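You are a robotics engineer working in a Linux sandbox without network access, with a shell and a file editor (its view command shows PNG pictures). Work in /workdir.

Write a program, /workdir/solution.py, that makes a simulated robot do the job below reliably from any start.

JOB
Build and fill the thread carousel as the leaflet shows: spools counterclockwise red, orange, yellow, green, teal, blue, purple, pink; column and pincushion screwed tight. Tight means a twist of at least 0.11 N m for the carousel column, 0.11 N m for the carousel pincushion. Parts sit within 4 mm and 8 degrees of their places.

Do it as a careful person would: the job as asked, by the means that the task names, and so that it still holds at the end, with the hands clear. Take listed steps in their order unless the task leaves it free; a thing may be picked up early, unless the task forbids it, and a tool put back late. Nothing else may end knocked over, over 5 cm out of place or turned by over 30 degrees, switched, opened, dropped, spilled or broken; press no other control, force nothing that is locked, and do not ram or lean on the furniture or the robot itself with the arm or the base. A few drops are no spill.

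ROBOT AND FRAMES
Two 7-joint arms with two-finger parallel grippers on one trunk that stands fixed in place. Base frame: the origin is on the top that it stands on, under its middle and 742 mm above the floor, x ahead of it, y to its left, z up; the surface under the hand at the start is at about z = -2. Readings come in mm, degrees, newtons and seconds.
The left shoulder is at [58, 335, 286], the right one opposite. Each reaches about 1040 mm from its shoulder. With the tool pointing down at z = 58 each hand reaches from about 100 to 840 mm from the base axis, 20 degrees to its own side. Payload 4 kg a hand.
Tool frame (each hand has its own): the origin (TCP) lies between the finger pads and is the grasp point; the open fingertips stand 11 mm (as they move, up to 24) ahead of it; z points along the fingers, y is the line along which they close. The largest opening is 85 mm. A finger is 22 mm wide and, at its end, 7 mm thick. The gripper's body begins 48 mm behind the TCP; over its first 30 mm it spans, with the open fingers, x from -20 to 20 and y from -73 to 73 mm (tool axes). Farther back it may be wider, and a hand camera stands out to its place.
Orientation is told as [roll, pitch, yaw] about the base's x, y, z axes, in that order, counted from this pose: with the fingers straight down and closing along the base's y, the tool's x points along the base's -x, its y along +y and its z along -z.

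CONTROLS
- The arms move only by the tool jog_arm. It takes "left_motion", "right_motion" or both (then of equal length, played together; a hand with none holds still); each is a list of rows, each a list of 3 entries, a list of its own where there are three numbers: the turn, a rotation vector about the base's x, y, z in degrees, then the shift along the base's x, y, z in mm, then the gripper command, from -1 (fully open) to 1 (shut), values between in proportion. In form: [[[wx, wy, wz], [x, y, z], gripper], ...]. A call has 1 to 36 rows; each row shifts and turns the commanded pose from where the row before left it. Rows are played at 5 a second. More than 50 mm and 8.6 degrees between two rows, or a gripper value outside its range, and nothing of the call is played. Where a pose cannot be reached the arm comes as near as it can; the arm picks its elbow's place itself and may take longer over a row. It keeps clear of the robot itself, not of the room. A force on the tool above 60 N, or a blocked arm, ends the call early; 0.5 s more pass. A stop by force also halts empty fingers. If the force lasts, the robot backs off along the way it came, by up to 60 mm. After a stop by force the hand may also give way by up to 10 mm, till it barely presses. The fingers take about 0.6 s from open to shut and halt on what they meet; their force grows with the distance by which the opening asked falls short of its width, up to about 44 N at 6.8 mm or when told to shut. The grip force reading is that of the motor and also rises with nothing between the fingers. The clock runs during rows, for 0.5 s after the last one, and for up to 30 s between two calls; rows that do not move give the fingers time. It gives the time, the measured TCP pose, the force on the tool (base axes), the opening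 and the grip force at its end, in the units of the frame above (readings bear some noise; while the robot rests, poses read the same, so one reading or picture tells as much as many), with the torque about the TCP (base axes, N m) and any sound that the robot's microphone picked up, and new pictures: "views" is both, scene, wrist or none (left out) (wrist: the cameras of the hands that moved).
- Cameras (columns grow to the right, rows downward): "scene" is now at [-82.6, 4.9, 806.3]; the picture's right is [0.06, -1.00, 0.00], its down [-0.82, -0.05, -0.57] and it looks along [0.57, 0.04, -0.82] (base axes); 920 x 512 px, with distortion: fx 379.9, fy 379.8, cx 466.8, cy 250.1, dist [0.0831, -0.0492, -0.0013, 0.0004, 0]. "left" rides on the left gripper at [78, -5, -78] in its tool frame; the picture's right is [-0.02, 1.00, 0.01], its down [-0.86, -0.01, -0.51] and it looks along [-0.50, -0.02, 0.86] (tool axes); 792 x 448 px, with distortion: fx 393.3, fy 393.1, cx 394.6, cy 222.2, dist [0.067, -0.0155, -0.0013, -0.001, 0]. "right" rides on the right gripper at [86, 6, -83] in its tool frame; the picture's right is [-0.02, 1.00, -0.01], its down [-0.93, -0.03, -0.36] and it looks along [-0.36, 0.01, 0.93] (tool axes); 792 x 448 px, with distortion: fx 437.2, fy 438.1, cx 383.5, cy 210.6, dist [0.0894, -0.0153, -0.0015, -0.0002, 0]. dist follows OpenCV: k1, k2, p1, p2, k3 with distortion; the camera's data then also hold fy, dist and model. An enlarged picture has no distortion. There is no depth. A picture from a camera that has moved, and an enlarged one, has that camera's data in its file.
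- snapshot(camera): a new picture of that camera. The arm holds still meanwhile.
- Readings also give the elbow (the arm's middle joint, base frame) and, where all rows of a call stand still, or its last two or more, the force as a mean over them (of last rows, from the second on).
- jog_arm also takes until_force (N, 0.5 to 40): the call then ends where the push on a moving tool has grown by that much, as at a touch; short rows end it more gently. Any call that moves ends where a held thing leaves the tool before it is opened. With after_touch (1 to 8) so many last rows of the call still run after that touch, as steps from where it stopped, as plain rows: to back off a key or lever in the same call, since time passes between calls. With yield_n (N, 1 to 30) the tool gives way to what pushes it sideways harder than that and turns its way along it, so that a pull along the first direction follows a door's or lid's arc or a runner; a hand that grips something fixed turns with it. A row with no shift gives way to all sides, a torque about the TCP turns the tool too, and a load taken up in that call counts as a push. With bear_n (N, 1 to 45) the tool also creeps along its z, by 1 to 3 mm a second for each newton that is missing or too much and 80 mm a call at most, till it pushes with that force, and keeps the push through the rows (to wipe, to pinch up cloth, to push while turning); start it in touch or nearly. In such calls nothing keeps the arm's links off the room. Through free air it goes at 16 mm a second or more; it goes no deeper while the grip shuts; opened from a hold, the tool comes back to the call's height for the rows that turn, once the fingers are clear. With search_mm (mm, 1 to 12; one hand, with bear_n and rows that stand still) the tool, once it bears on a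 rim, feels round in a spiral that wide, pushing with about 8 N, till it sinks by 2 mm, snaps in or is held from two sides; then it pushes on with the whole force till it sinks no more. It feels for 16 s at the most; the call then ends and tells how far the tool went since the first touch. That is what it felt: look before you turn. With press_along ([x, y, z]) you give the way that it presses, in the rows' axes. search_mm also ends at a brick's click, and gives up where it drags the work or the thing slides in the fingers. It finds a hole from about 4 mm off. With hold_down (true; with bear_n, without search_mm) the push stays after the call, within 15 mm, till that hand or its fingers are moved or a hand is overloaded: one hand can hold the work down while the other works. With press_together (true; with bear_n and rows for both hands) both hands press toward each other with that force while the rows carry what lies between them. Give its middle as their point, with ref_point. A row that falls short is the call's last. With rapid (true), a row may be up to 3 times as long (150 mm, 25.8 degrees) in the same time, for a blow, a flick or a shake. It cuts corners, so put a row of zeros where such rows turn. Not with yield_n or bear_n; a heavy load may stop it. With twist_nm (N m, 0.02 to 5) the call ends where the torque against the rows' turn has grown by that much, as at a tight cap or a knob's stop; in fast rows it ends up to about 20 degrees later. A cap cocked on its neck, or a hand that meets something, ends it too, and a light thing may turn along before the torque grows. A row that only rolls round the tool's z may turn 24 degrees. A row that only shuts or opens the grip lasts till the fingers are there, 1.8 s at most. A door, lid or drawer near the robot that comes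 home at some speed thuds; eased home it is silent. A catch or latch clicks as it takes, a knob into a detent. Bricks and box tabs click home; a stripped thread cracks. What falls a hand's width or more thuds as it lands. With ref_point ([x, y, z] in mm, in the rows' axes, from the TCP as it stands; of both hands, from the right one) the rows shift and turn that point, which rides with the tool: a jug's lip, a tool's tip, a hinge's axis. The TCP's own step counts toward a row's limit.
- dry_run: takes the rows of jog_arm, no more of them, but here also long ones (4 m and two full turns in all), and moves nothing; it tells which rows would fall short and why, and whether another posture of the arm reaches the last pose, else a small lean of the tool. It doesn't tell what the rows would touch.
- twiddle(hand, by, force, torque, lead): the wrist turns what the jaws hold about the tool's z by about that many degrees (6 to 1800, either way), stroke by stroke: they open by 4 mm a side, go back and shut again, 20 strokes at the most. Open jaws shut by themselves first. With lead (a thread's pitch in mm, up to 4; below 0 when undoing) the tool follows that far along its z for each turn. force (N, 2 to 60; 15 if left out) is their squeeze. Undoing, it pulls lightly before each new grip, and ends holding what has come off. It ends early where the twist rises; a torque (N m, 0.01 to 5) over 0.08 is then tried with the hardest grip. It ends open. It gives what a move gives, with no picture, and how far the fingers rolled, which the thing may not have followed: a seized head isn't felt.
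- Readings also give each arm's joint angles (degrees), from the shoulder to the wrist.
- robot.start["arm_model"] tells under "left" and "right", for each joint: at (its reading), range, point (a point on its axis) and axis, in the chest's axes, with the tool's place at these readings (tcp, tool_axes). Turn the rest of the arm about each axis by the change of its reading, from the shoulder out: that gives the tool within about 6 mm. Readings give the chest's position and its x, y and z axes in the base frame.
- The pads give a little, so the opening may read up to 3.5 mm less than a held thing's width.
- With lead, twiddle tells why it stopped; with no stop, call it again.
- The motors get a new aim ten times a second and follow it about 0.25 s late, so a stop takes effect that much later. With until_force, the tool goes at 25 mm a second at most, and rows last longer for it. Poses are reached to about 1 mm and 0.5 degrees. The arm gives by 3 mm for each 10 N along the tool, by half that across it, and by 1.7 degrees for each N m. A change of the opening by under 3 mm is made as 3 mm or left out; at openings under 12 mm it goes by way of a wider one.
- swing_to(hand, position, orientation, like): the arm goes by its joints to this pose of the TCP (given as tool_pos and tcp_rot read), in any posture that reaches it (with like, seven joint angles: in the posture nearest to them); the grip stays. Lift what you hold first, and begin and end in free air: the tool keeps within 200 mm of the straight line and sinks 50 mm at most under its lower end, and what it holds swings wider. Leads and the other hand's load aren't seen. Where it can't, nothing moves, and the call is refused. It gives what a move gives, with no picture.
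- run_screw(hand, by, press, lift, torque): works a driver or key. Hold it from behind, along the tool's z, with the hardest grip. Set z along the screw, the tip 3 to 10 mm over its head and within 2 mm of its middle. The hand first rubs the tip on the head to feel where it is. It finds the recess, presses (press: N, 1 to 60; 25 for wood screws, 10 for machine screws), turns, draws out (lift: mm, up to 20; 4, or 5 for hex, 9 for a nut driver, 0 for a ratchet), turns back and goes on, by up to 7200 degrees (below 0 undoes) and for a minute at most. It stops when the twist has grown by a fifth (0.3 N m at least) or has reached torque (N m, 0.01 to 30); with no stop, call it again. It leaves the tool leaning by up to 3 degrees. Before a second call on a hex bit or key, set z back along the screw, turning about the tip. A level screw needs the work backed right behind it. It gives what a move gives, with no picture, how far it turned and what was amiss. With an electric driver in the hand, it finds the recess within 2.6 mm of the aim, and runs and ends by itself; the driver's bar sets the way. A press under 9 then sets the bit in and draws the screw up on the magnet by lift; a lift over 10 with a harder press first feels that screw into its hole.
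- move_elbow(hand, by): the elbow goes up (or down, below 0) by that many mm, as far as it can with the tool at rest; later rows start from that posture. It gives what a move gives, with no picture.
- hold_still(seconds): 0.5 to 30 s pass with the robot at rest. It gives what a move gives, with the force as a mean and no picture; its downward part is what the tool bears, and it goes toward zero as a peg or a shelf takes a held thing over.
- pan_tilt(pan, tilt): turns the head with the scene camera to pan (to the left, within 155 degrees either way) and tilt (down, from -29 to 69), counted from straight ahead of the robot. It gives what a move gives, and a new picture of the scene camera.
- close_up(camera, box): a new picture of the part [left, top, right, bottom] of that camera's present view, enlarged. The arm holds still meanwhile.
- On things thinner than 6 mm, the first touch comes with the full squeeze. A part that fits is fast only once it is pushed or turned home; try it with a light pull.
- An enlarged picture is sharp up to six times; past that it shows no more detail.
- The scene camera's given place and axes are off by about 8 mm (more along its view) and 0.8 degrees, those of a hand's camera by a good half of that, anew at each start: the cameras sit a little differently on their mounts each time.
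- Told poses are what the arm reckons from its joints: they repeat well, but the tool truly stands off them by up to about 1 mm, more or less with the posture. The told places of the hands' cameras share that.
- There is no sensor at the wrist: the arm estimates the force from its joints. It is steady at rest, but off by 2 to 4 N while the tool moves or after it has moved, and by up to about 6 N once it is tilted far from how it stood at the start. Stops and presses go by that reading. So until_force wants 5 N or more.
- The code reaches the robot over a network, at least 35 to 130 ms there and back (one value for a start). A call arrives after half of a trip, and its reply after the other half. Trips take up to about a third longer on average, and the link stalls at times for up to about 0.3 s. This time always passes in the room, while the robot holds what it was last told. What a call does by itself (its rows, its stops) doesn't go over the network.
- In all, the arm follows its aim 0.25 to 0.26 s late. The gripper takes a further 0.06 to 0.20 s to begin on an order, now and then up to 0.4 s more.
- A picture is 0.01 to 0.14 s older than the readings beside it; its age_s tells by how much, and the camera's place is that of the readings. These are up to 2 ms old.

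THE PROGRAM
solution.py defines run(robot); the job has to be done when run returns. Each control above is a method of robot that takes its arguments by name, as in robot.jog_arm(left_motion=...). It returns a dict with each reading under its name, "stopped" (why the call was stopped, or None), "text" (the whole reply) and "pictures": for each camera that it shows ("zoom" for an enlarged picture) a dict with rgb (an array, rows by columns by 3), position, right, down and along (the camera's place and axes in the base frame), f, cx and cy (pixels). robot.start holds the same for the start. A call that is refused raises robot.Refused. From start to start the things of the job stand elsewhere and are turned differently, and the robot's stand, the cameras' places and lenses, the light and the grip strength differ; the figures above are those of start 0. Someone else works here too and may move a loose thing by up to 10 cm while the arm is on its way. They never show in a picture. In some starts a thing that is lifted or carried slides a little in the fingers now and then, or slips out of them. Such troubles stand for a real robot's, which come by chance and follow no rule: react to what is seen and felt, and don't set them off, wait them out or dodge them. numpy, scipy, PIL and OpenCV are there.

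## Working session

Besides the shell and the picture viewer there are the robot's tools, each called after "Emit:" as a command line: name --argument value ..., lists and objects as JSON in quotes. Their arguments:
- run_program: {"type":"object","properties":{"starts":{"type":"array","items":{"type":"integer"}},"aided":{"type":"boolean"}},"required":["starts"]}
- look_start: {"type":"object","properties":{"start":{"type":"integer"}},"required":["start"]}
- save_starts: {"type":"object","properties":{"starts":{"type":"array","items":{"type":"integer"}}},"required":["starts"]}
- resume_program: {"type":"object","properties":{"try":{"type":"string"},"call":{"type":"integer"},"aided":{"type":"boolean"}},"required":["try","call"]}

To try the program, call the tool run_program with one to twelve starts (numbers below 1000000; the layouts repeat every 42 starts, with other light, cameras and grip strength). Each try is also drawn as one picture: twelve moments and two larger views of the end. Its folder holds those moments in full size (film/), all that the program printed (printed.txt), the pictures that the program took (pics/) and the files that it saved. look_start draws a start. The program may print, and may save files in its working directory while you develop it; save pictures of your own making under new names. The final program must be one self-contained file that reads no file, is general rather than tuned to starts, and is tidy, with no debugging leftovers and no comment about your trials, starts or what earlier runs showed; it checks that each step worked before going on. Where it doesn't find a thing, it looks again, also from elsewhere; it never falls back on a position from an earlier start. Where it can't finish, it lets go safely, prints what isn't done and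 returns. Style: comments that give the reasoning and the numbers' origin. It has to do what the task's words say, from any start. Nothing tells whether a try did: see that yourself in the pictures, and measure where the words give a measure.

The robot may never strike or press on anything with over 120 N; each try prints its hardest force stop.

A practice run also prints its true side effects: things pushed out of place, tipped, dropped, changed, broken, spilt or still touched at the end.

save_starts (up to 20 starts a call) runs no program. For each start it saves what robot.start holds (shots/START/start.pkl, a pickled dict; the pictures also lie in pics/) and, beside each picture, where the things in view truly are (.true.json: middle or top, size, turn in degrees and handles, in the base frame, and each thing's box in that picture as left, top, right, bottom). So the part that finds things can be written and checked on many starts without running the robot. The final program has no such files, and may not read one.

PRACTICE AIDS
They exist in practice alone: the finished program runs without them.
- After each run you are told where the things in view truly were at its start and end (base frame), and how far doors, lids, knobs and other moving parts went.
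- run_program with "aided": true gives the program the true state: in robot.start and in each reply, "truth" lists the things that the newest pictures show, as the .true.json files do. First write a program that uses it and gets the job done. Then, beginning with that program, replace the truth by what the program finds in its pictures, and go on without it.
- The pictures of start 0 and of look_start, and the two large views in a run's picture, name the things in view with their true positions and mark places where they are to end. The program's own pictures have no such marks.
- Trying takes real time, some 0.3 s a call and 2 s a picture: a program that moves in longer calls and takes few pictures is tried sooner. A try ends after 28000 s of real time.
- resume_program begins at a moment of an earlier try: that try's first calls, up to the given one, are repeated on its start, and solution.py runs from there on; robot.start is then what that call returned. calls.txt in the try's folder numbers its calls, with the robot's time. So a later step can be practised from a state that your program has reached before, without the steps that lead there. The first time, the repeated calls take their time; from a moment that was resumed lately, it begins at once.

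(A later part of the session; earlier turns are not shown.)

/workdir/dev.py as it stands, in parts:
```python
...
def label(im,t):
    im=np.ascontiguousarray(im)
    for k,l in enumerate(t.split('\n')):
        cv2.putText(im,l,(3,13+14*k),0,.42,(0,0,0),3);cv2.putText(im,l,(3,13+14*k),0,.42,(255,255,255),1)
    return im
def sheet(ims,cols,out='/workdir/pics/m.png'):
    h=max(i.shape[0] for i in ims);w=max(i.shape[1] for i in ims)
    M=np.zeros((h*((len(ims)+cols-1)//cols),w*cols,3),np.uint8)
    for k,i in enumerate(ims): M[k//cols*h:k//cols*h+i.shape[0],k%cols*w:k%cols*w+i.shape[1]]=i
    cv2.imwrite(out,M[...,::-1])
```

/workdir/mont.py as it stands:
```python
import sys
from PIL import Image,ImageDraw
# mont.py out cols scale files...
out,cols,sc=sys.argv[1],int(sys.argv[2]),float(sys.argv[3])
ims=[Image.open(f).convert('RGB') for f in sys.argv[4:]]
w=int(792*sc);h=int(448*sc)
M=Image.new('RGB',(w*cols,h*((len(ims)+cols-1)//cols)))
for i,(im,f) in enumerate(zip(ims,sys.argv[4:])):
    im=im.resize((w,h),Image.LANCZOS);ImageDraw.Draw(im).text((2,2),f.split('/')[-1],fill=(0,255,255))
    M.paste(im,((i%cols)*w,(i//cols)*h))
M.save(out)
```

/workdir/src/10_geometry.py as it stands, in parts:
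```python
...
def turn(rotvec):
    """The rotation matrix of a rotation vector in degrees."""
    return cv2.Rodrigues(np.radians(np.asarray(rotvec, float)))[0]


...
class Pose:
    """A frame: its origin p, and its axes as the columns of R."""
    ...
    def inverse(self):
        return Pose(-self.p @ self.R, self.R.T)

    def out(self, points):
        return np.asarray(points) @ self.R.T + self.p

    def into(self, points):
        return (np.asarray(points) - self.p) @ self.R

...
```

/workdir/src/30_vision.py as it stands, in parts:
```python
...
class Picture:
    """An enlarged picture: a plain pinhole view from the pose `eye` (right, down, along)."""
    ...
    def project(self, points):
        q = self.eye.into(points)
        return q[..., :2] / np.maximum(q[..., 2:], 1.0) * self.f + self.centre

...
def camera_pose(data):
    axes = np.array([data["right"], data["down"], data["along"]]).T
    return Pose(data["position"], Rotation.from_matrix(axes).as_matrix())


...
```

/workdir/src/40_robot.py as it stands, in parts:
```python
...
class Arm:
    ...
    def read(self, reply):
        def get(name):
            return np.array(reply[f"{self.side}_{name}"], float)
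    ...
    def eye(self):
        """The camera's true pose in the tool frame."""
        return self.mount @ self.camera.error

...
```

```bash
cd /workdir && cat src/40_robot.py; cat tail_grip.py
```

```text
# ---------------------------------------------------------------- the robot

class Trouble(Exception):
    """A step did not work out; the job takes stock and tries again."""


DOWN = np.diag([-1.0, 1.0, -1.0])         # the tool's axes at roll = pitch = yaw = 0
UPPER_ARM, FOREARM, HAND = 421, 314, 310  # mm between the joints, from robot.start["arm_model"]
WIDEST = 85.0


def attitude(yaw, back=UP):
    """The tool's axes at this yaw, with the wrist in the direction `back` from the fingers."""
    return turn(swing(UP, back)) @ turn(UP * yaw) @ DOWN


def lean_and_yaw(R):
    lean = swing(UP, -R[:, 2])
    return lean, bearing((turn(-lean) @ R @ DOWN)[:, 0])


class Camera:
    """Takes enlarged pictures. `error` leads from its told pose to its true one."""

    def __init__(self, robot, name):
        self.robot, self.name = robot, name
        self.lens = robot.start["pictures"][name]
        self.size = np.array(self.lens["rgb"].shape[1::-1])
        self.told = camera_pose(self.lens)
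        self.error = Pose()

    def shoot(self, points):
        """A picture just wide enough for these points, enlarged six times at most."""
        q = (self.told @ self.error).into(points)
        flat = np.clip(q[:, :2] / np.maximum(q[:, 2:], 1.0), -1.3, 1.3)
        r2 = np.minimum((flat ** 2).sum(1, keepdims=True), 1.5)
        k1, k2 = self.lens["dist"][:2]
        pixels = flat * (1 + k1 * r2 + k2 * r2 ** 2) * self.lens["f"] + [self.lens["cx"], self.lens["cy"]]
        low, high = np.clip(pixels.min(0), 0, self.size), np.clip(pixels.max(0), 0, self.size)
        half = self.size / 2 * np.clip(((high - low) / self.size).max(), 1 / 6, 1.0)
        centre = np.clip((low + high) / 2, half, self.size - half)
        box = np.r_[centre - half, centre + half].round(2).tolist()
        return Picture(self.robot.close_up(camera=self.name, box=box)["pictures"]["zoom"], self.error)


def ball(centre, radius):
    return centre + radius * unit([d for d in itertools.product((-1, 0, 1), repeat=3) if any(d)])


class Arm:
    """One arm with its gripper and camera. `aim` is the commanded pose, `tool` the measured one."""

    def __init__(self, robot, side):
        self.robot, self.side = robot, side
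        self.sign = 1 if side == "left" else -1
        self.shoulder = np.add(robot.start["chest position"], robot.start["arm_model"][side]["point"][1])
        self.camera = Camera(robot, side)
        self.mount = Pose()
        self.read(robot.start)
        self.mount = self.tool.inverse() @ camera_pose(self.camera.lens)
        self.read(robot.start)
        self.aim, self.grip = self.tool, -1.0

    def read(self, reply):
        def get(name):
            return np.array(reply[f"{self.side}_{name}"], float)
        self.tool = Pose(get("tool_pos"), Rotation.from_euler("xyz", get("tcp_rot"), degrees=True).as_matrix() @ DOWN)
        self.opening, self.force, self.torque = float(get("opening")), get("wrist_force"), get("torque")
        self.joints, self.elbow = get("joint angles"), get("elbow")
        self.camera.told = self.tool @ self.mount
        return reply

    @property
    def eye(self):
        """The camera's true pose in the tool frame."""
        return self.mount @ self.camera.error

    def posture(self, tool):
        """Elbow, wrist, wrist bend and wrist twist (joints 6 and 7) with the elbow straight up."""
        wrist = tool.p - HAND * tool.axis
        span = min(norm(wrist - self.shoulder), UPPER_ARM + FOREARM - 0.1)
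        out = unit(wrist - self.shoulder)
        foot = (span ** 2 + UPPER_ARM ** 2 - FOREARM ** 2) / (2 * span)
        elbow = self.shoulder + foot * out + np.sqrt(max(UPPER_ARM ** 2 - foot ** 2, 0)) * unit(UP - out * out[2])
        forearm = unit(wrist - elbow)
        return elbow, wrist, angle(forearm, tool.axis), bearing(forearm @ tool.R)

    def ease(self, tool):
        """How far the pose is from the arm's limits: 1 or more is comfortable, under 0 out of reach.
        The joints end at 735 mm of stretch, 117 degrees of bend and 175 of twist."""
        _, wrist, bend, twist = self.posture(tool)
        span = norm(wrist - self.shoulder)
        return min((722 - span) / 30, (span - 270) / 50, (112 - bend) / 10, (bend - 15) / 15, (165 - abs(twist)) / 25)

    def way(self, start, end, stride=40.0):
        """Poses from one to the other, a row apart, turning the way that the wrist allows."""
        (lean0, yaw0), (lean1, yaw1) = lean_and_yaw(start.R), lean_and_yaw(end.R)
        free = self.posture(end)[3] - self.posture(start)[3]
        free += bearing(end.p - self.shoulder) - bearing(start.p - self.shoulder)
        spin = free + wrap(yaw1 - yaw0 - free)
        # The pace swells and fades (1.4 times the mean at most); a row may turn 8.6 degrees.
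        count = int(1.4 * max(norm(end.p - start.p) / stride, np.hypot(spin, 1.5 * norm(lean1 - lean0)) / 7.5)) + 1
        time = np.arange(1, count + 1) / count
        return [Pose(start.p + s * (end.p - start.p),
                     turn(lean0 + s * (lean1 - lean0)) @ turn(UP * (yaw0 + s * spin)) @ DOWN)
                for s in time - 0.4 * np.sin(2 * np.pi * time) / (2 * np.pi)]

    def play(self, poses, **options):
        """Plays the poses as rows. Tells whether they all ran, with no stop and none out of reach."""
        for first in range(0, len(poses), 36):
            chunk = poses[first:first + 36]
            rows = [[rotvec_of(b.R @ a.R.T).tolist(), (b.p - a.p).tolist(), self.grip]
                    for a, b in zip([self.aim] + chunk, chunk)]
            self.reply = self.read(self.robot.jog_arm(**{f"{self.side}_motion": rows}, **options))
            self.aim = chunk[-1]
            short = self.reply["stopped"] or "out of reach" in self.reply["text"]
            # A stop resets the commanded pose; in free air the arm is within 1 mm and 0.5 degrees of it.
            if short or norm(self.aim.p - self.tool.p) > 4 or norm(rotvec_of(self.aim.R.T @ self.tool.R)) > 2:
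                self.aim = self.tool
                return False
        return True

    def go(self, *targets, stride=40.0, **options):
        poses = []
        for target in targets:
            poses += self.way(poses[-1] if poses else self.aim, target, stride)
        return self.play(poses, **options)

    def move(self, *targets, stride=40.0):
        """A move through free air, ending at rest so that pictures agree with the readings."""
        if not self.go(*targets, targets[-1], stride=stride):
            raise Trouble(f"the {self.side} hand did not get to {targets[-1].p.round()}")

    def jaws(self, opening):
        self.grip = float(np.clip(1 - 2 * opening / WIDEST, -1, 1))
        self.play([self.aim] * 2)

    def raise_elbow(self):
        """The elbow drifts sideways over many moves; up is where `posture` expects it."""
        elbow = self.posture(self.tool)[0]
        if norm(elbow - self.elbow) > 90:
            self.read(self.robot.move_elbow(hand=self.side, by=float(elbow[2] - self.elbow[2] + 5)))

    def view(self, point, distance, twist=0.0, back=UP):
        """The tool pose that puts the point in the middle of the picture, at that distance."""
        R = attitude(bearing(point - self.shoulder) + 180 + twist, back)
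        return Pose(point - R @ self.eye.out(UP * distance), R)

    def shoot(self, points):
        picture = self.camera.shoot(points)
        return picture

import pickle
def run(robot):
    np.set_printoptions(precision=1,suppress=True,linewidth=170)
    L,R=Arm(robot,'left'),Arm(robot,'right');log=[]
    def keep(tag,p,**k): log.append(dict(tag=tag,data=dict(rgb=p.rgb,f=p.f,cx=p.centre[0],cy=p.centre[1],position=p.told.p,right=p.told.R[:,0],down=p.told.R[:,1],along=p.told.R[:,2]),**k))
    R.move(Pose([480,-150,300],attitude(270)))
    L.move(Pose([480,230,150],attitude(90)))
    c=np.array([480,230,200.])
    R.move(R.view(c,330,70,unit([0,-1,.45])))
    print(R.joints,R.elbow,R.posture(R.tool))
    for o in(85,60,45,32,20,0):
        L.jaws(o);keep('front',R.shoot(ball(c,85)),tool=(L.tool.p,L.tool.R),o=L.opening)
        keep('own',L.shoot(ball(L.tool.p,150)),tool=(L.tool.p,L.tool.R),o=L.opening)
    L.jaws(32)
    keep('frontwide',R.shoot(ball(c,200)),tool=(L.tool.p,L.tool.R),o=L.opening)
    for y in(180,270):
        L.move(Pose([480,230,150],attitude(y)));print(L.joints,L.elbow,L.posture(L.tool))
        keep('side',R.shoot(ball(c,85)),tool=(L.tool.p,L.tool.R),o=L.opening)
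        keep('sidewide',R.shoot(ball(c,200)),tool=(L.tool.p,L.tool.R),o=L.opening)
    S=Camera(robot,'scene')
    keep('scene',S.shoot(ball(L.tool.p+[0,0,110],160)),tool=(L.tool.p,L.tool.R),o=L.opening)
    R.move(Pose([450,-250,200],attitude(30,unit([-.5,-.3,1]))));print(R.joints,R.elbow,R.posture(R.tool))
    R.move(Pose([500,-200,200],attitude(60)));print(R.joints,R.elbow,R.posture(R.tool),R.tool.p)
    r=R.read(robot.move_elbow(hand='right',by=100));print(r['text']);print(R.joints,R.elbow,R.posture(R.tool),R.tool.p)
    R.move(Pose([500,-200,200],attitude(330)));print(R.joints,R.elbow,R.posture(R.tool),R.tool.p)
    r=R.read(robot.move_elbow(hand='right',by=15));print(r['time'],R.joints,R.elbow,R.posture(R.tool),R.tool.p)
    pickle.dump(log,open('grip.pkl','wb'))
```

```bash
cd /workdir && cp runs/008_start6/grip.pkl data/ && cat runs/008_start6/printed.txt | head -40; cat > t6.py <<'E'
exec(open('dev.py').read())
log=pickle.load(open('data/grip.pkl','rb'))
for i,l in enumerate(log): print(i,l['tag'],l['o'],l['data']['rgb'].shape)
ims=[label(cv2.resize(l['data']['rgb'],None,fx=.6,fy=.6),f"{l['tag']} {l['o']}") for l in log]
sheet(ims,4)
E
python3 t6.py
```

```text
[-29.6  40.2 -67.3 110.4 -49.6  29.7 142. ] [ 288.2 -470.   610.9] (array([ 214. , -294.8,  675. ]), array([ 433.3, -237.5,  457.7]), np.float64(63.136401756887075), np.float64(162.04141778388572))
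[ 14.2  26.9   1.6 102.9  -1.   50.2 -12.4] [245.9 287.9 660.9] (array([245.4, 288.7, 660. ]), array([480.4, 230.4, 460.1]), np.float64(50.46149362014117), np.float64(14.030797113052294))
[ 30.7  28.   24.9 103.5 -14.4  51.7 -89.6] [234.9 233.1 656. ] (array([245.4, 288.4, 660. ]), array([480.4, 229.7, 460.2]), np.float64(50.518119919459686), np.float64(104.30533278167094))
[  -5.5    6.9   -5.7  131.8  -44.7   20.6 -110.5] [ 108.9 -339.8  704.1] (array([ 108.8, -334.4,  703.7]), array([ 316.8, -330.4,  468.5]), np.float64(20.63838360301542), np.float64(-111.00754554536539))
[  17.1   26.2    1.3   93.1   -0.7   61.  -135.7] [ 238.9 -280.1  663. ] (array([ 238.7, -280.4,  662.4]), array([ 501.4, -200.3,  510.2]), np.float64(61.21686158378426), np.float64(-137.02588824654882)) [ 500.2 -200.2  200.2]
time: 48.2
left_tool_pos: [480.5, 230.2, 150.4]
left_tcp_rot: [0.0, 0.1, -89.9]
left_wrist_force: [0.3, 0.8, 0.7]
left_torque: [0.04, 0.13, -0.11]
left_opening: 31.9
left_finger_force: 0.1
left_joint angles: [30.7, 28.0, 24.9, 103.4, -14.4, 51.8, -89.5]
left_elbow: [234.9, 233.1, 656.0]
right_tool_pos: [500.1, -200.3, 200.4]
right_tcp_rot: [0.1, 0.1, 59.9]
right_wrist_force: [0.0, -1.1, -0.7]
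right_torque: [0.18, -0.01, 0.04]
right_opening: 85.2
right_finger_force: 0.1
right_joint angles: [17.1, 26.1, 1.3, 93.1, -0.7, 60.9, -135.7]
right_elbow: [239.1, -280.8, 663.9]
right hand out of reach, approached as far as the arm can: row 1
chest position: [-0.1, 0.0, 285.7]
chest axes: [[1.0, 0.0, 0.0], [0.0, 1.0, 0.0], [0.0, 0.0, 1.0]]
head pan, tilt: [-9.5, 56.6]
[  17.1   26.1    1.3   93.1   -0.7   60.9 -135.7] [ 239.1 -280.8  663.9] (array([ 238.2, -280.4,  662.6]), array([ 500.8, -200.1,  510.4]), np.float64(61.14146542295065), np.float64(-137.10696937190463)) [ 500.1 -200.3  200.4]
[-22.   43.6 -67.9  91.9  41.6  73.4  97.1] [ 320.9 -446.1  595. ] (array([ 237.7, -281.1,  663. ]), array([ 500.2, -201.5,  510.3]), np.float64(60.82542120314754), np.float64(133.25162424219786)) [ 500.3 -200.3  200.3]
61.0 [-20.   40.4 -61.9  91.9  37.2  70.7 100.9] [ 309.  -430.   609.9] (array([ 237.5, -280.9,  663. ]), array([ 500. , -201. ,  510.4]), np.float64(60.84377483342354), np.float64(133.101663778305)) [ 500.3 -200.5  200.4]
0 front 85.2 (447, 792, 3)
1 own 85.2 (447, 792, 3)
2 front 60.4 (447, 792, 3)
3 own 60.4 (447, 792, 3)
4 front 45.1 (447, 792, 3)
5 own 45.1 (447, 792, 3)
6 front 32.4 (447, 792, 3)
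7 own 32.4 (447, 792, 3)
8 front 20.4 (447, 792, 3)
9 own 20.4 (447, 792, 3)
10 front 0.0 (447, 792, 3)
11 own 0.0 (447, 792, 3)
12 frontwide 31.9 (447, 792, 3)
13 side 31.9 (447, 792, 3)
14 sidewide 31.9 (447, 792, 3)
15 side 31.9 (447, 792, 3)
16 sidewide 31.9 (447, 792, 3)
17 scene 31.9 (511, 920, 3)
```

View /workdir/pics/m.png

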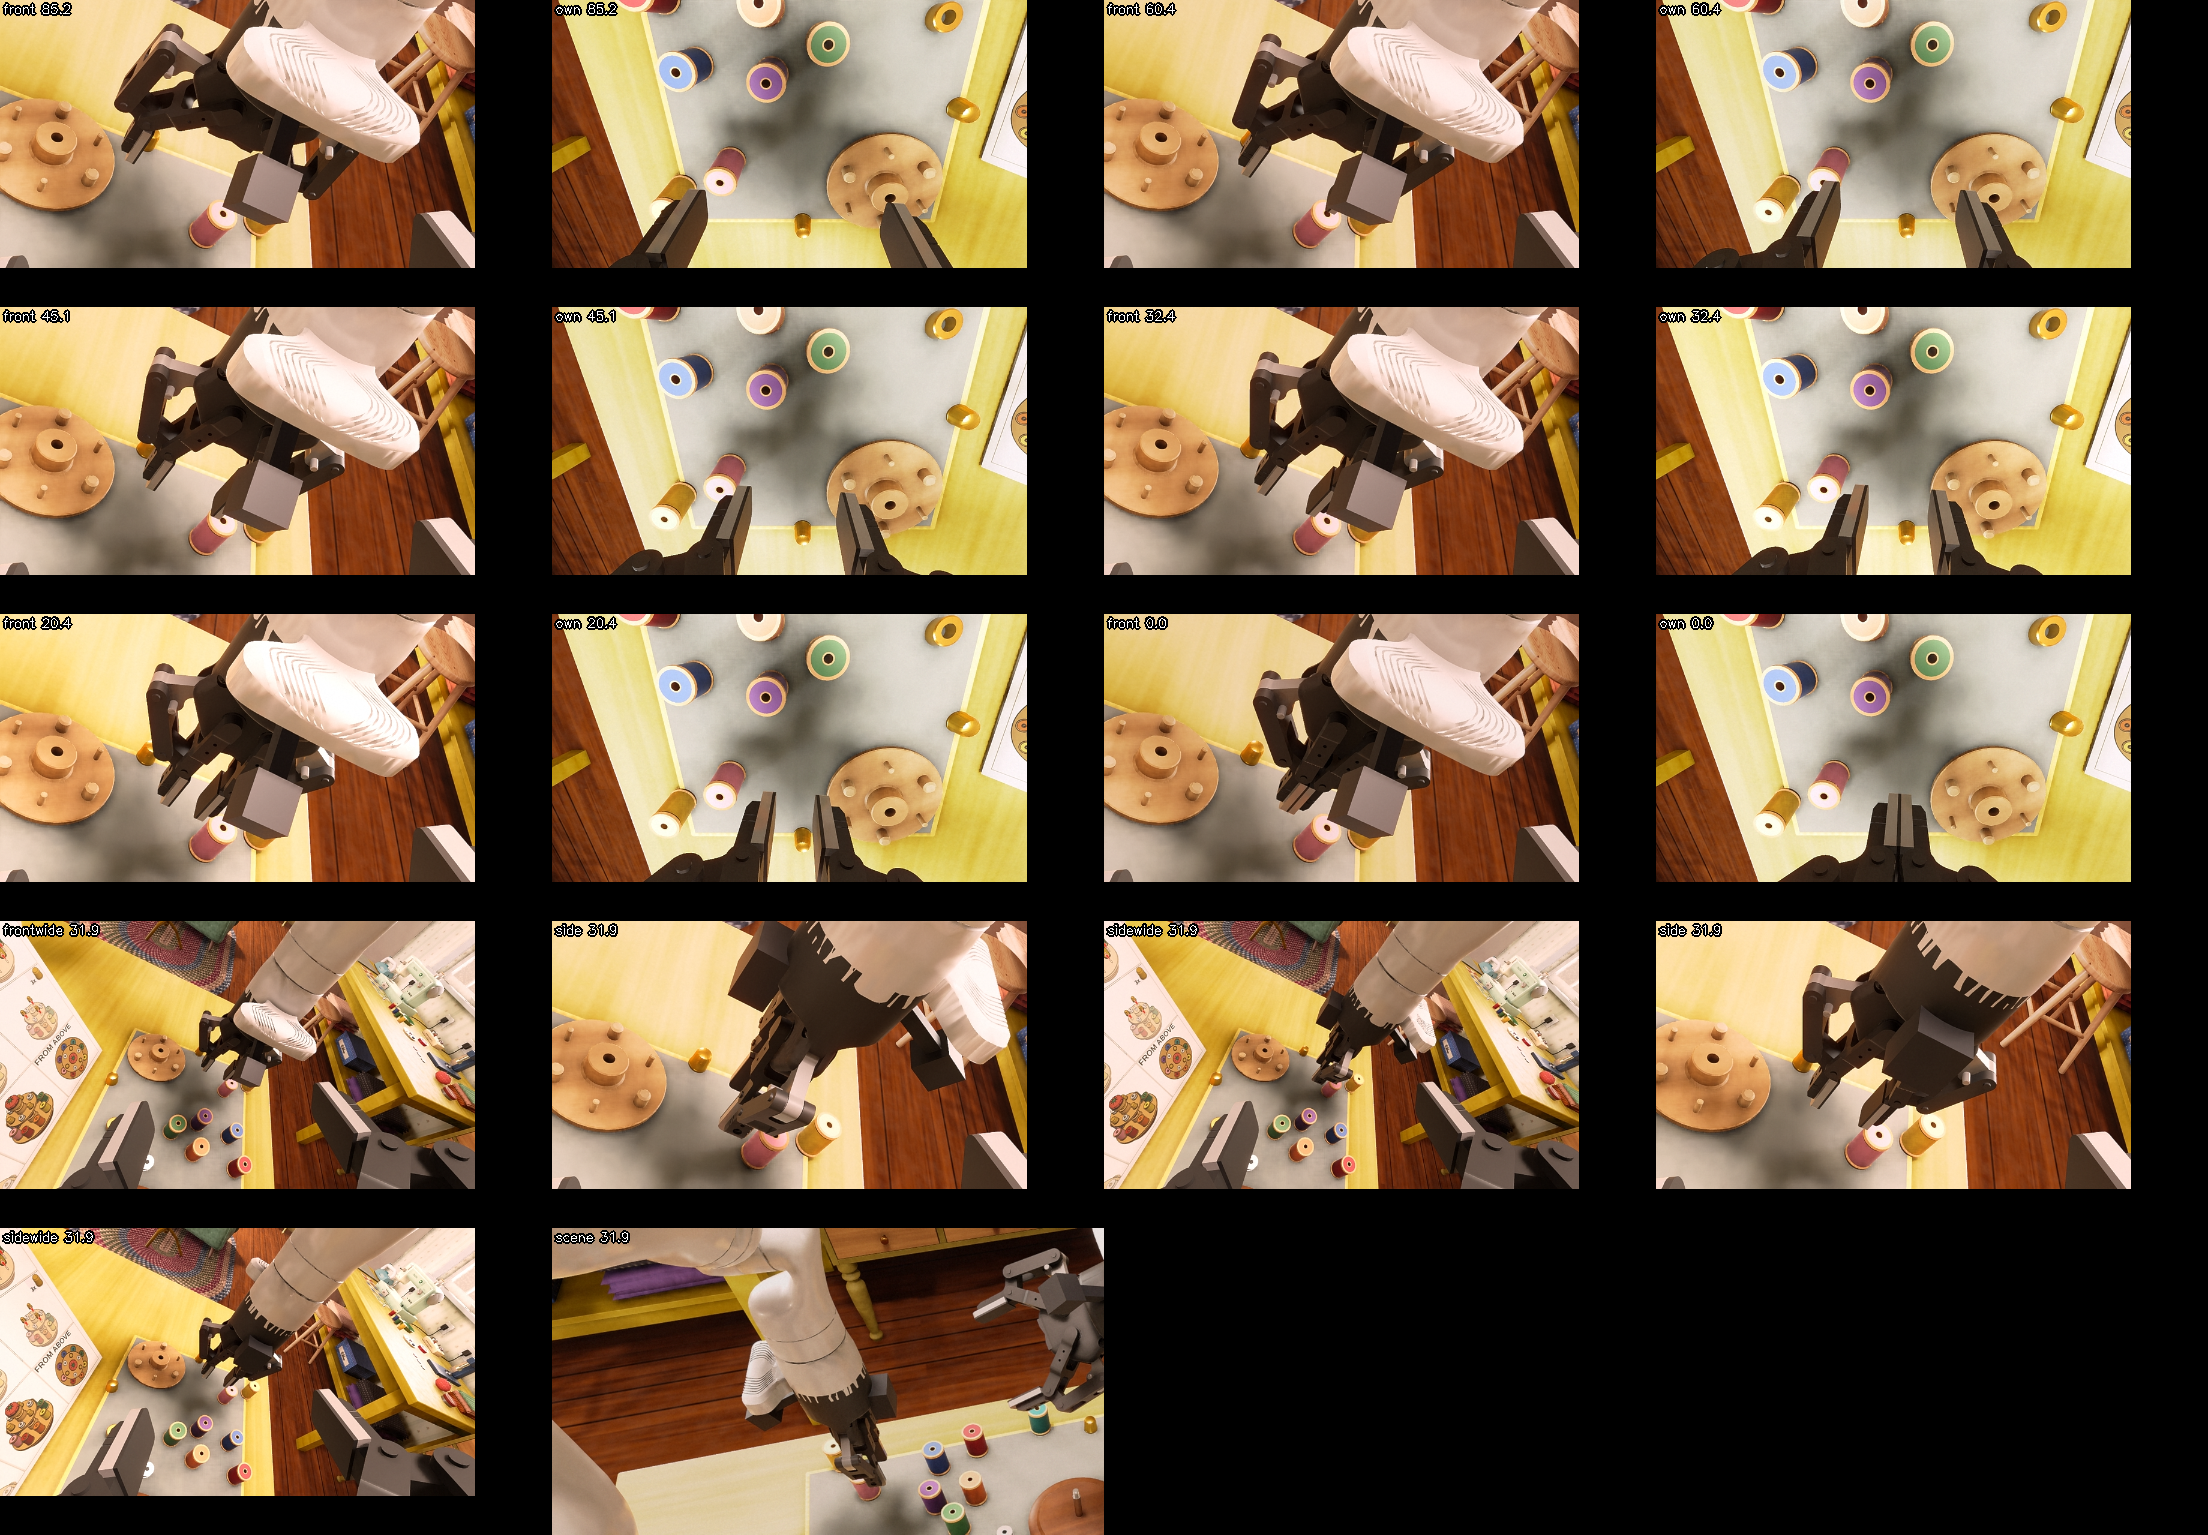

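```bash
cd /workdir && cat > t6.py <<'E'
exec(open('dev.py').read())
log=pickle.load(open('data/grip.pkl','rb'))
def E(v): return Pose(v[:3],turn(v[3:]))
eR=E([-1.14,4.26,-7.64,-0.21,0.18,-0.15]);eL=E([2.44,-3.35,-4.9,-0.45,-0.07,0])
def tipz(o): return 11+np.sqrt(57.5**2-(o/2-5.7)**2)-44
def boxes(o,eye):
    h,t=o/2,tipz(o)
    f=[((-11,h,t-38),(11,h+8,t)),((-8,h,t-38),(8,h+13,t-17)),((-14,h,t-52),(14,h+20,t-32)),((-20,h,t-62),(20,h+32,t-40)),((-20,0,-95),(20,max(h+32,63),t-58))]
    b=f+[((l[0],-u[1],l[2]),(u[0],-l[1],u[2])) for l,u in f]
    b+=[((-38,-43,-140),(38,43,-62)),((-48,-48,-360),(48,48,-125)),(tuple(eye-[18,18,30]),tuple(eye+[25,18,10])),((30,-48,-175),(85,48,-135)),((-72,-20,-150),(-35,20,-105))]
    return np.array(b,float)
def dr(i):
    l=log[i];p=Picture(l['data'],eL if l['tag']=='own' else eR);T=Pose(*l['tool'])
    o=log[1];eye=(Pose(*o['tool']).inverse()@camera_pose(o['data'])@eL).p
    im=cv2.resize(p.rgb,None,fx=1.3,fy=1.3)
    im=(255*(im/255.)**.6).astype(np.uint8)
    for k,(lo,hi) in enumerate(boxes(l['o'],eye)):
        c=np.array(list(itertools.product(*zip(lo,hi))))
        if (p.eye.into(T.out(c))[:,2]<10).any(): continue
        u=p.project(T.out(c))*1.3
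        for a in range(8):
            for d in(1,2,4):
                if not a&d: cv2.line(im,tuple(u[a].astype(int).tolist()),tuple(u[a|d].astype(int).tolist()),[(0,255,0),(255,0,0),(0,200,255),(255,0,255),(0,0,255)][k%5],1,cv2.LINE_AA)
    return im
sheet([dr(i) for i in (0,7,13,15)],2)
E
python3 t6.py
```

```text
(no output)
```

View /workdir/pics/m.png

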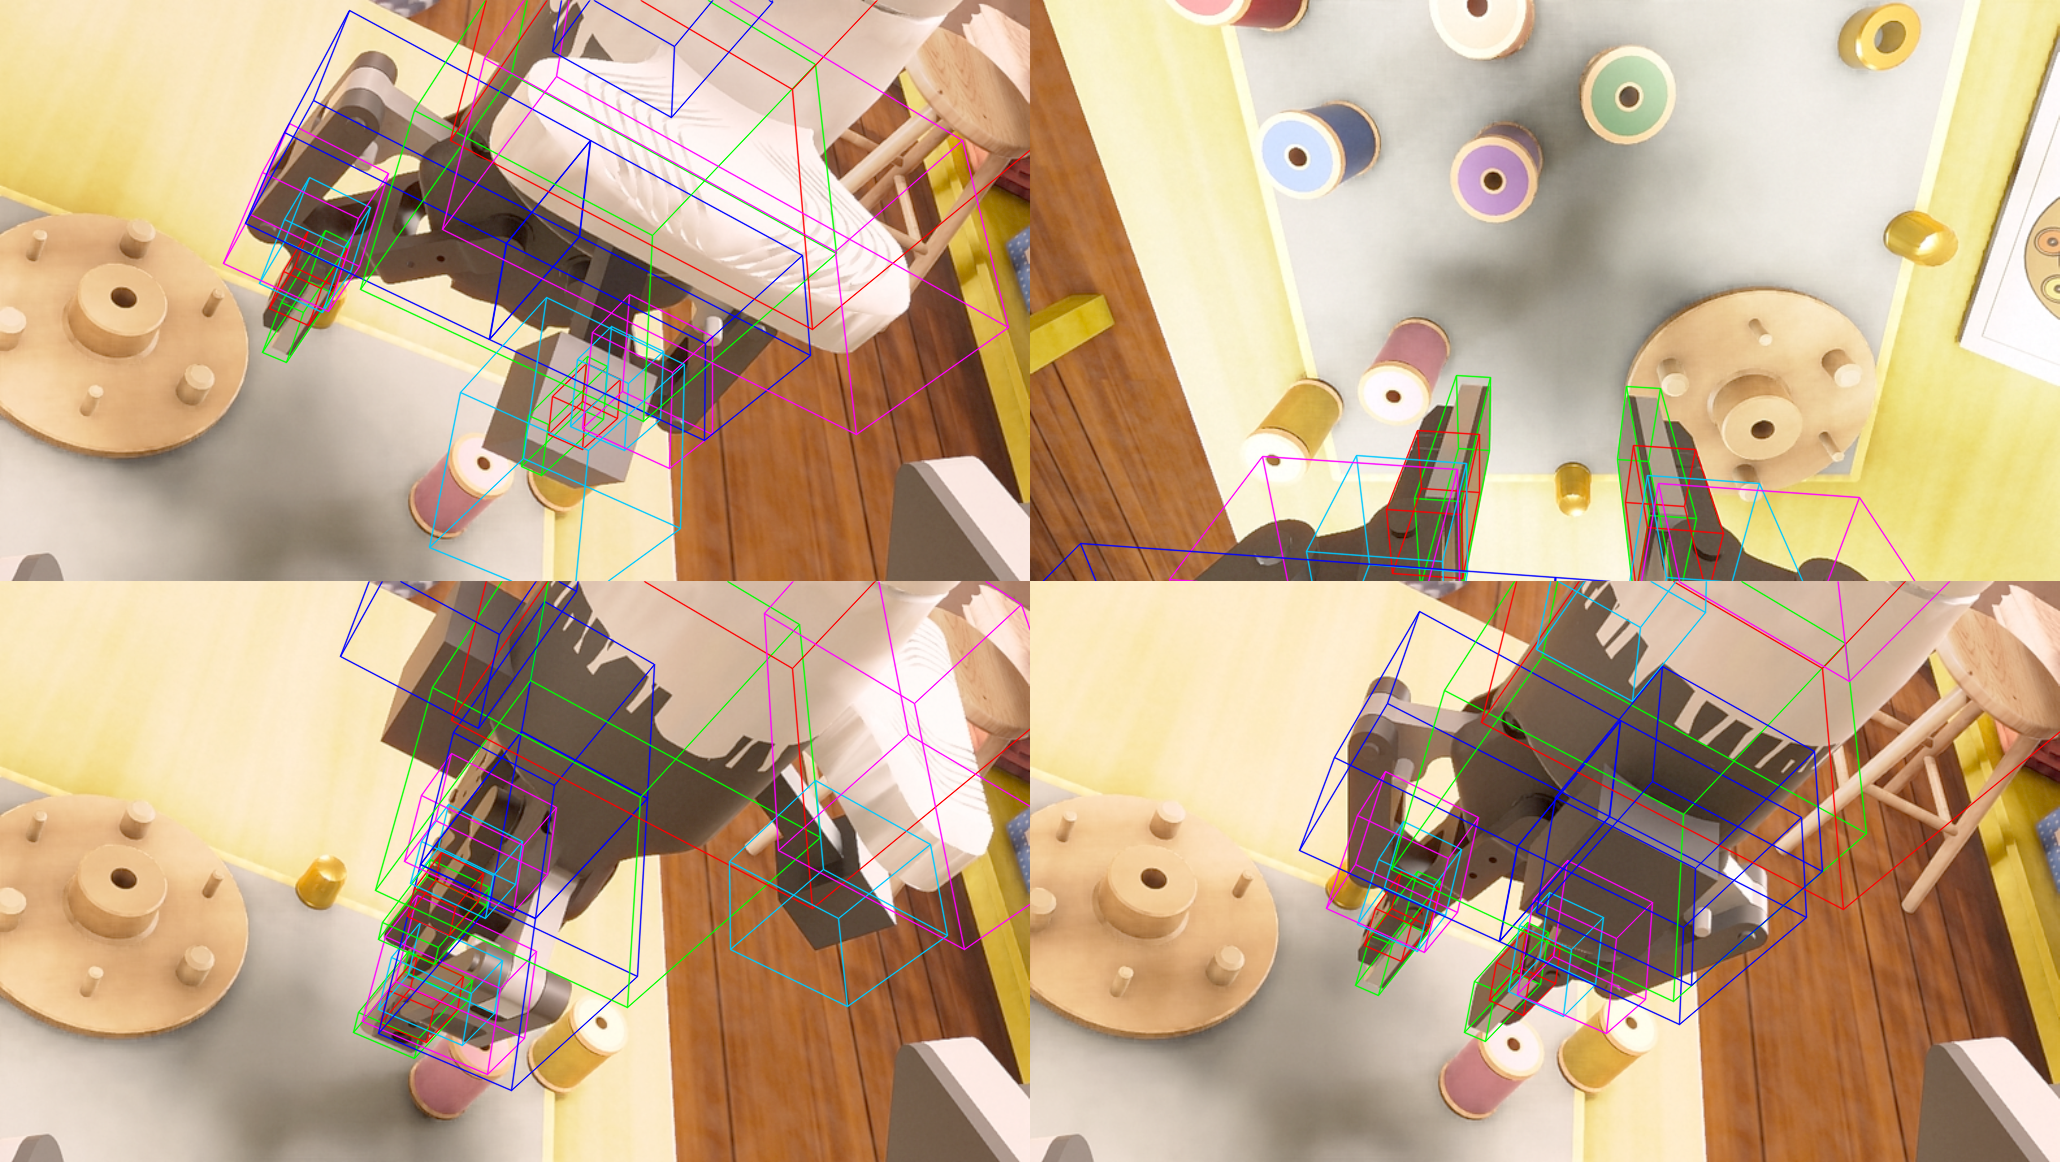

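```bash
cd /workdir && ls shots/0 shots/0/pics; python3 mont.py pics/m.png 2 1 shots/{4,5,14,9}/pics/*scene.png; cat t5.py | head -50
```

```text
shots/0:
pics
start.pkl

shots/0/pics:
000_left.json
000_left.png
000_left.true.json
000_right.json
000_right.png
000_right.true.json
000_scene.json
000_scene.png
000_scene.true.json
exec(open('t3.py').read().split("def hough")[0])
S=dict(base=BASE,large=LARGE,column=COLUMN,ring=RING,cushion=CUSHION,bobbin=BOBBIN,spool=SPOOL,thimble=THIMBLE,collar=COLLAR,small=SMALL)
ims=[]
for i,l in enumerate(L):
    if l['name'] not in S: continue
    sh=S[l['name']];pic=Picture(l['pic'],err[l['hand']]);t=time.time()
    best=max((slide(pic,sh,Pose([*l['c'][:2],5],turn(UP*y)),15,1.0 if sh.radius<30 else 2) for y in range(0,max(sh.period,1),4)),key=lambda a:a[0])
    f=refine([pic],sh,best[1],slack=1.5 if sh.radius<30 else 3,tilt=10)
    print(i,l['name'],'%.2f %.2f'%(best[0],f.score),f.pose.p,'%.1f'%f.pose.tilt,end=' | ' if i%2 else '\n')
    if i in(4,16,23,35,38,39,50,56,53,55,68,65): ims.append(crop(pic,draw(pic,[(sh,f.pose)],2),sh,f.pose,390,1.02)[::-1,::-1])
sheet(ims,4)
```

View /workdir/pics/m.png

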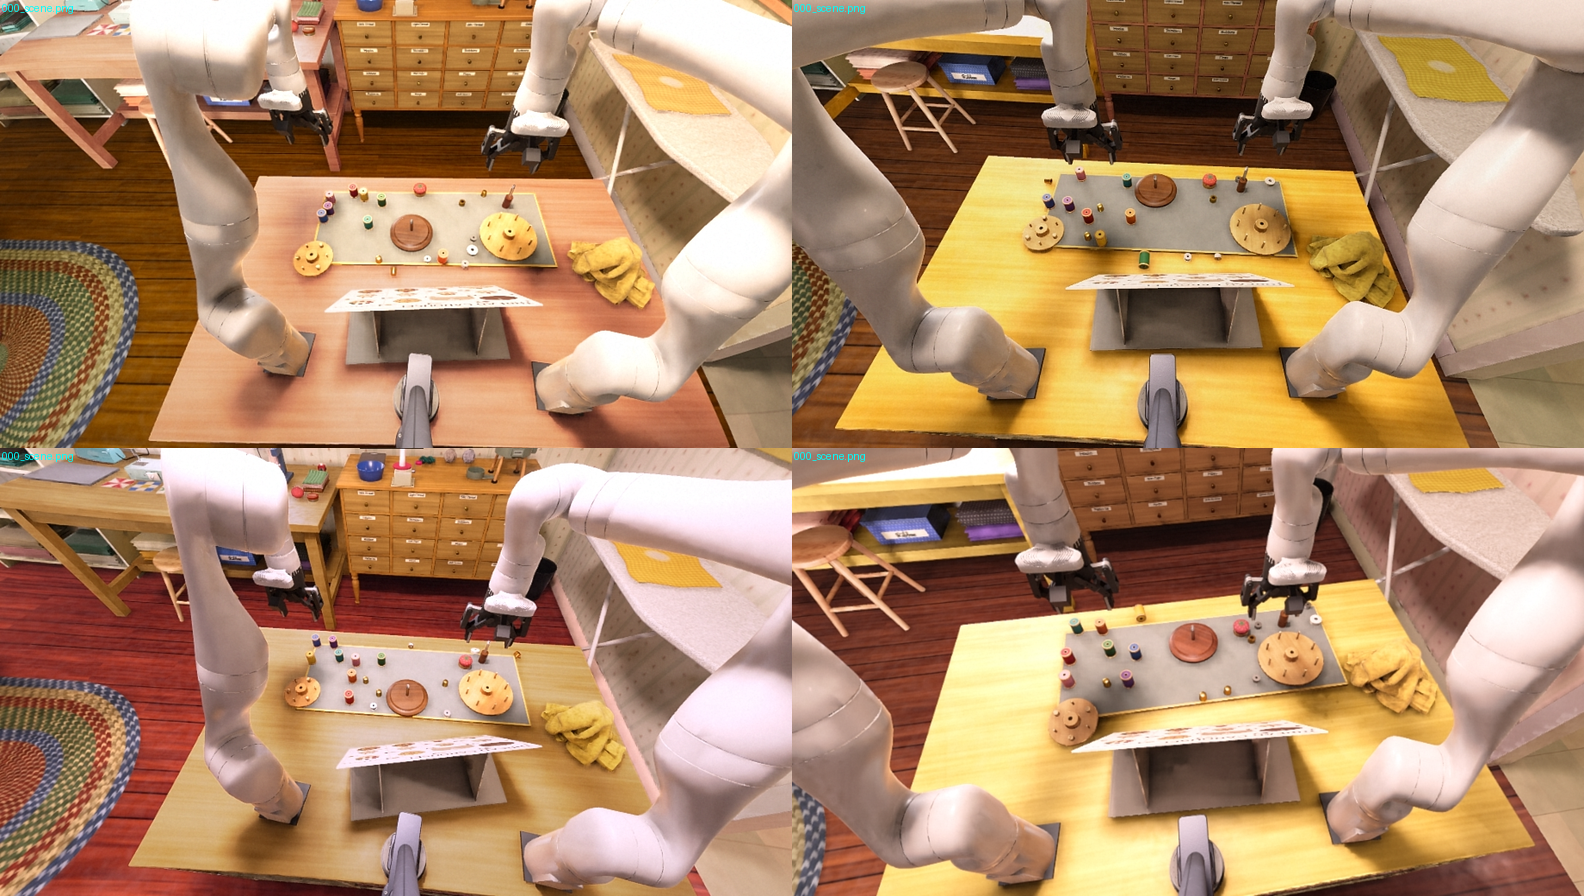

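```bash
cd /workdir && cat > t7.py <<'E'
import json,numpy as np
for s in range(20):
    T=json.load(open(f'shots/{s}/pics/000_scene.true.json'))
    if s==0: print(json.dumps(T)[:900])
    T=T['things'] if isinstance(T,dict) else T
    P={t['name']:np.array(t.get('middle',t.get('top'))) for t in T}
    b=[v for k,v in P.items() if 'base' in k][0]
    d=lambda p,s:round(float(np.hypot(p[0]-58,p[1]-335*s)))
    print(s,b.round(),d(b,1),d(b,-1),'farthest',max(min(d(v,1),d(v,-1)) for v in P.values()),'nearest',min(min(d(v,1),d(v,-1)) for v in P.values()),'x',min(v[0] for v in P.values()),max(v[0] for v in P.values()),'y',min(v[1] for v in P.values()),max(v[1] for v in P.values()))
E
python3 t7.py
```

```text
{"time_s": 0.0, "things": [{"name": "carousel base", "centre": [407.0, -19.0, 46.0], "size": [140.0, 140.0, 75.0], "yaw": 122.0, "tilt": 0, "foot_top_z": [8.0, 83.0], "box": [458, 249, 517, 301]}, {"name": "bearing ring", "centre": [630.0, -262.0, 11.0], "size": [34.0, 32.0, 12.0], "yaw": -20.0, "tilt": 25, "foot_top_z": [-4.0, 25.0], "box": [576, 205, 587, 214]}, {"name": "large turntable", "centre": [444.0, -276.0, 28.0], "size": [180.0, 180.0, 40.0], "yaw": -177.0, "tilt": 0, "foot_top_z": [8.0, 48.0], "box": [556, 235, 635, 301]}, {"name": "carousel spool", "centre": [597.0, 48.0, 30.0], "size": [31.0, 29.0, 44.0], "yaw": 64.0, "tilt": 0, "foot_top_z": [8.0, 52.0], "box": [458, 199, 471, 219]}, {"name": "carousel spool", "centre": [560.0, 210.0, 30.0], "size": [31.0, 29.0, 44.0], "yaw": -107.0, "tilt": 0, "foot_top_z": [8.0, 52.0], "box": [395, 206, 409, 226]}, {"name": "carousel spoAttributeError: 'NoneType' object has no attribute 'rint'

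The above exception was the direct cause of the following exception:

Traceback (most recent call last):
  File "/workdir/t7.py", line 9, in <module>
    print(s,b.round(),d(b,1),d(b,-1),'farthest',max(min(d(v,1),d(v,-1)) for v in P.values()),'nearest',min(min(d(v,1),d(v,-1)) for v in P.values()),'x',min(v[0] for v in P.values()),max(v[0] for v in P.values()),'y',min(v[1] for v in P.values()),max(v[1] for v in P.values()))
            ~~~~~~~^^
TypeError: loop of ufunc does not support argument 0 of type NoneType which has no callable rint method
```

```bash
cd /workdir && sed -i "s/P={.*/P={t['name']+str(i):np.array(t['centre']) for i,t in enumerate(T)}/; /if s==0/d" t7.py && python3 t7.py
```

```text
0 [407. -19.  46.] 497 471 farthest 621 nearest 297 x 310.0 631.0 y -276.0 371.0
1 [424.  61.  41.] 457 539 farthest 679 nearest 335 x 353.0 668.0 y -242.0 516.0
2 [523.  43.  46.] 549 599 farthest 634 nearest 314 x 350.0 672.0 y -319.0 423.0
3 [502.  80.  44.] 512 608 farthest 619 nearest 309 x 344.0 660.0 y -192.0 457.0
4 [453.  61.  41.] 481 559 farthest 606 nearest 269 x 326.0 644.0 y -251.0 360.0
5 [598.  23.  39.] 624 648 farthest 624 nearest 344 x 343.0 654.0 y -361.0 389.0
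6 [446.  -5.  42.] 516 509 farthest 643 nearest 327 x 383.0 652.0 y -322.0 360.0
7 [477.  79.  42.] 491 589 farthest 629 nearest 286 x 341.0 624.0 y -284.0 432.0
8 [457. -19.  45.] 533 509 farthest 637 nearest 332 x 330.0 622.0 y -314.0 381.0
9 [557. -37.  42.] 622 581 farthest 665 nearest 291 x 343.0 686.0 y -405.0 305.0
10 [586.  58.  42.] 596 658 farthest 632 nearest 310 x 357.0 686.0 y -273.0 408.0
11 [506.  36.  39.] 539 582 farthest 660 nearest 330 x 376.0 665.0 y -266.0 416.0
12 [462. -50.  42.] 558 494 farthest 643 nearest 356 x 373.0 633.0 y -300.0 319.0
13 [453. -12.  42.] 526 510 farthest 674 nearest 312 x 354.0 668.0 y -406.0 330.0
14 [440.  65.  41.] 468 553 farthest 666 nearest 345 x 384.0 696.0 y -194.0 442.0
15 [435.  54.  40.] 470 542 farthest 635 nearest 287 x 331.0 643.0 y -283.0 384.0
16 [476.  42.  38.] 510 563 farthest 613 nearest 284 x 341.0 607.0 y -296.0 455.0
17 [628.  32.  47.] 646 678 farthest 646 nearest 370 x 401.0 649.0 y -347.0 399.0
18 [ 422. -104.   42.] 570 431 farthest 669 nearest 334 x 361.0 662.0 y -425.0 289.0
19 [492.   0.  45.] 548 548 farthest 637 nearest 334 x 355.0 667.0 y -326.0 387.0
```

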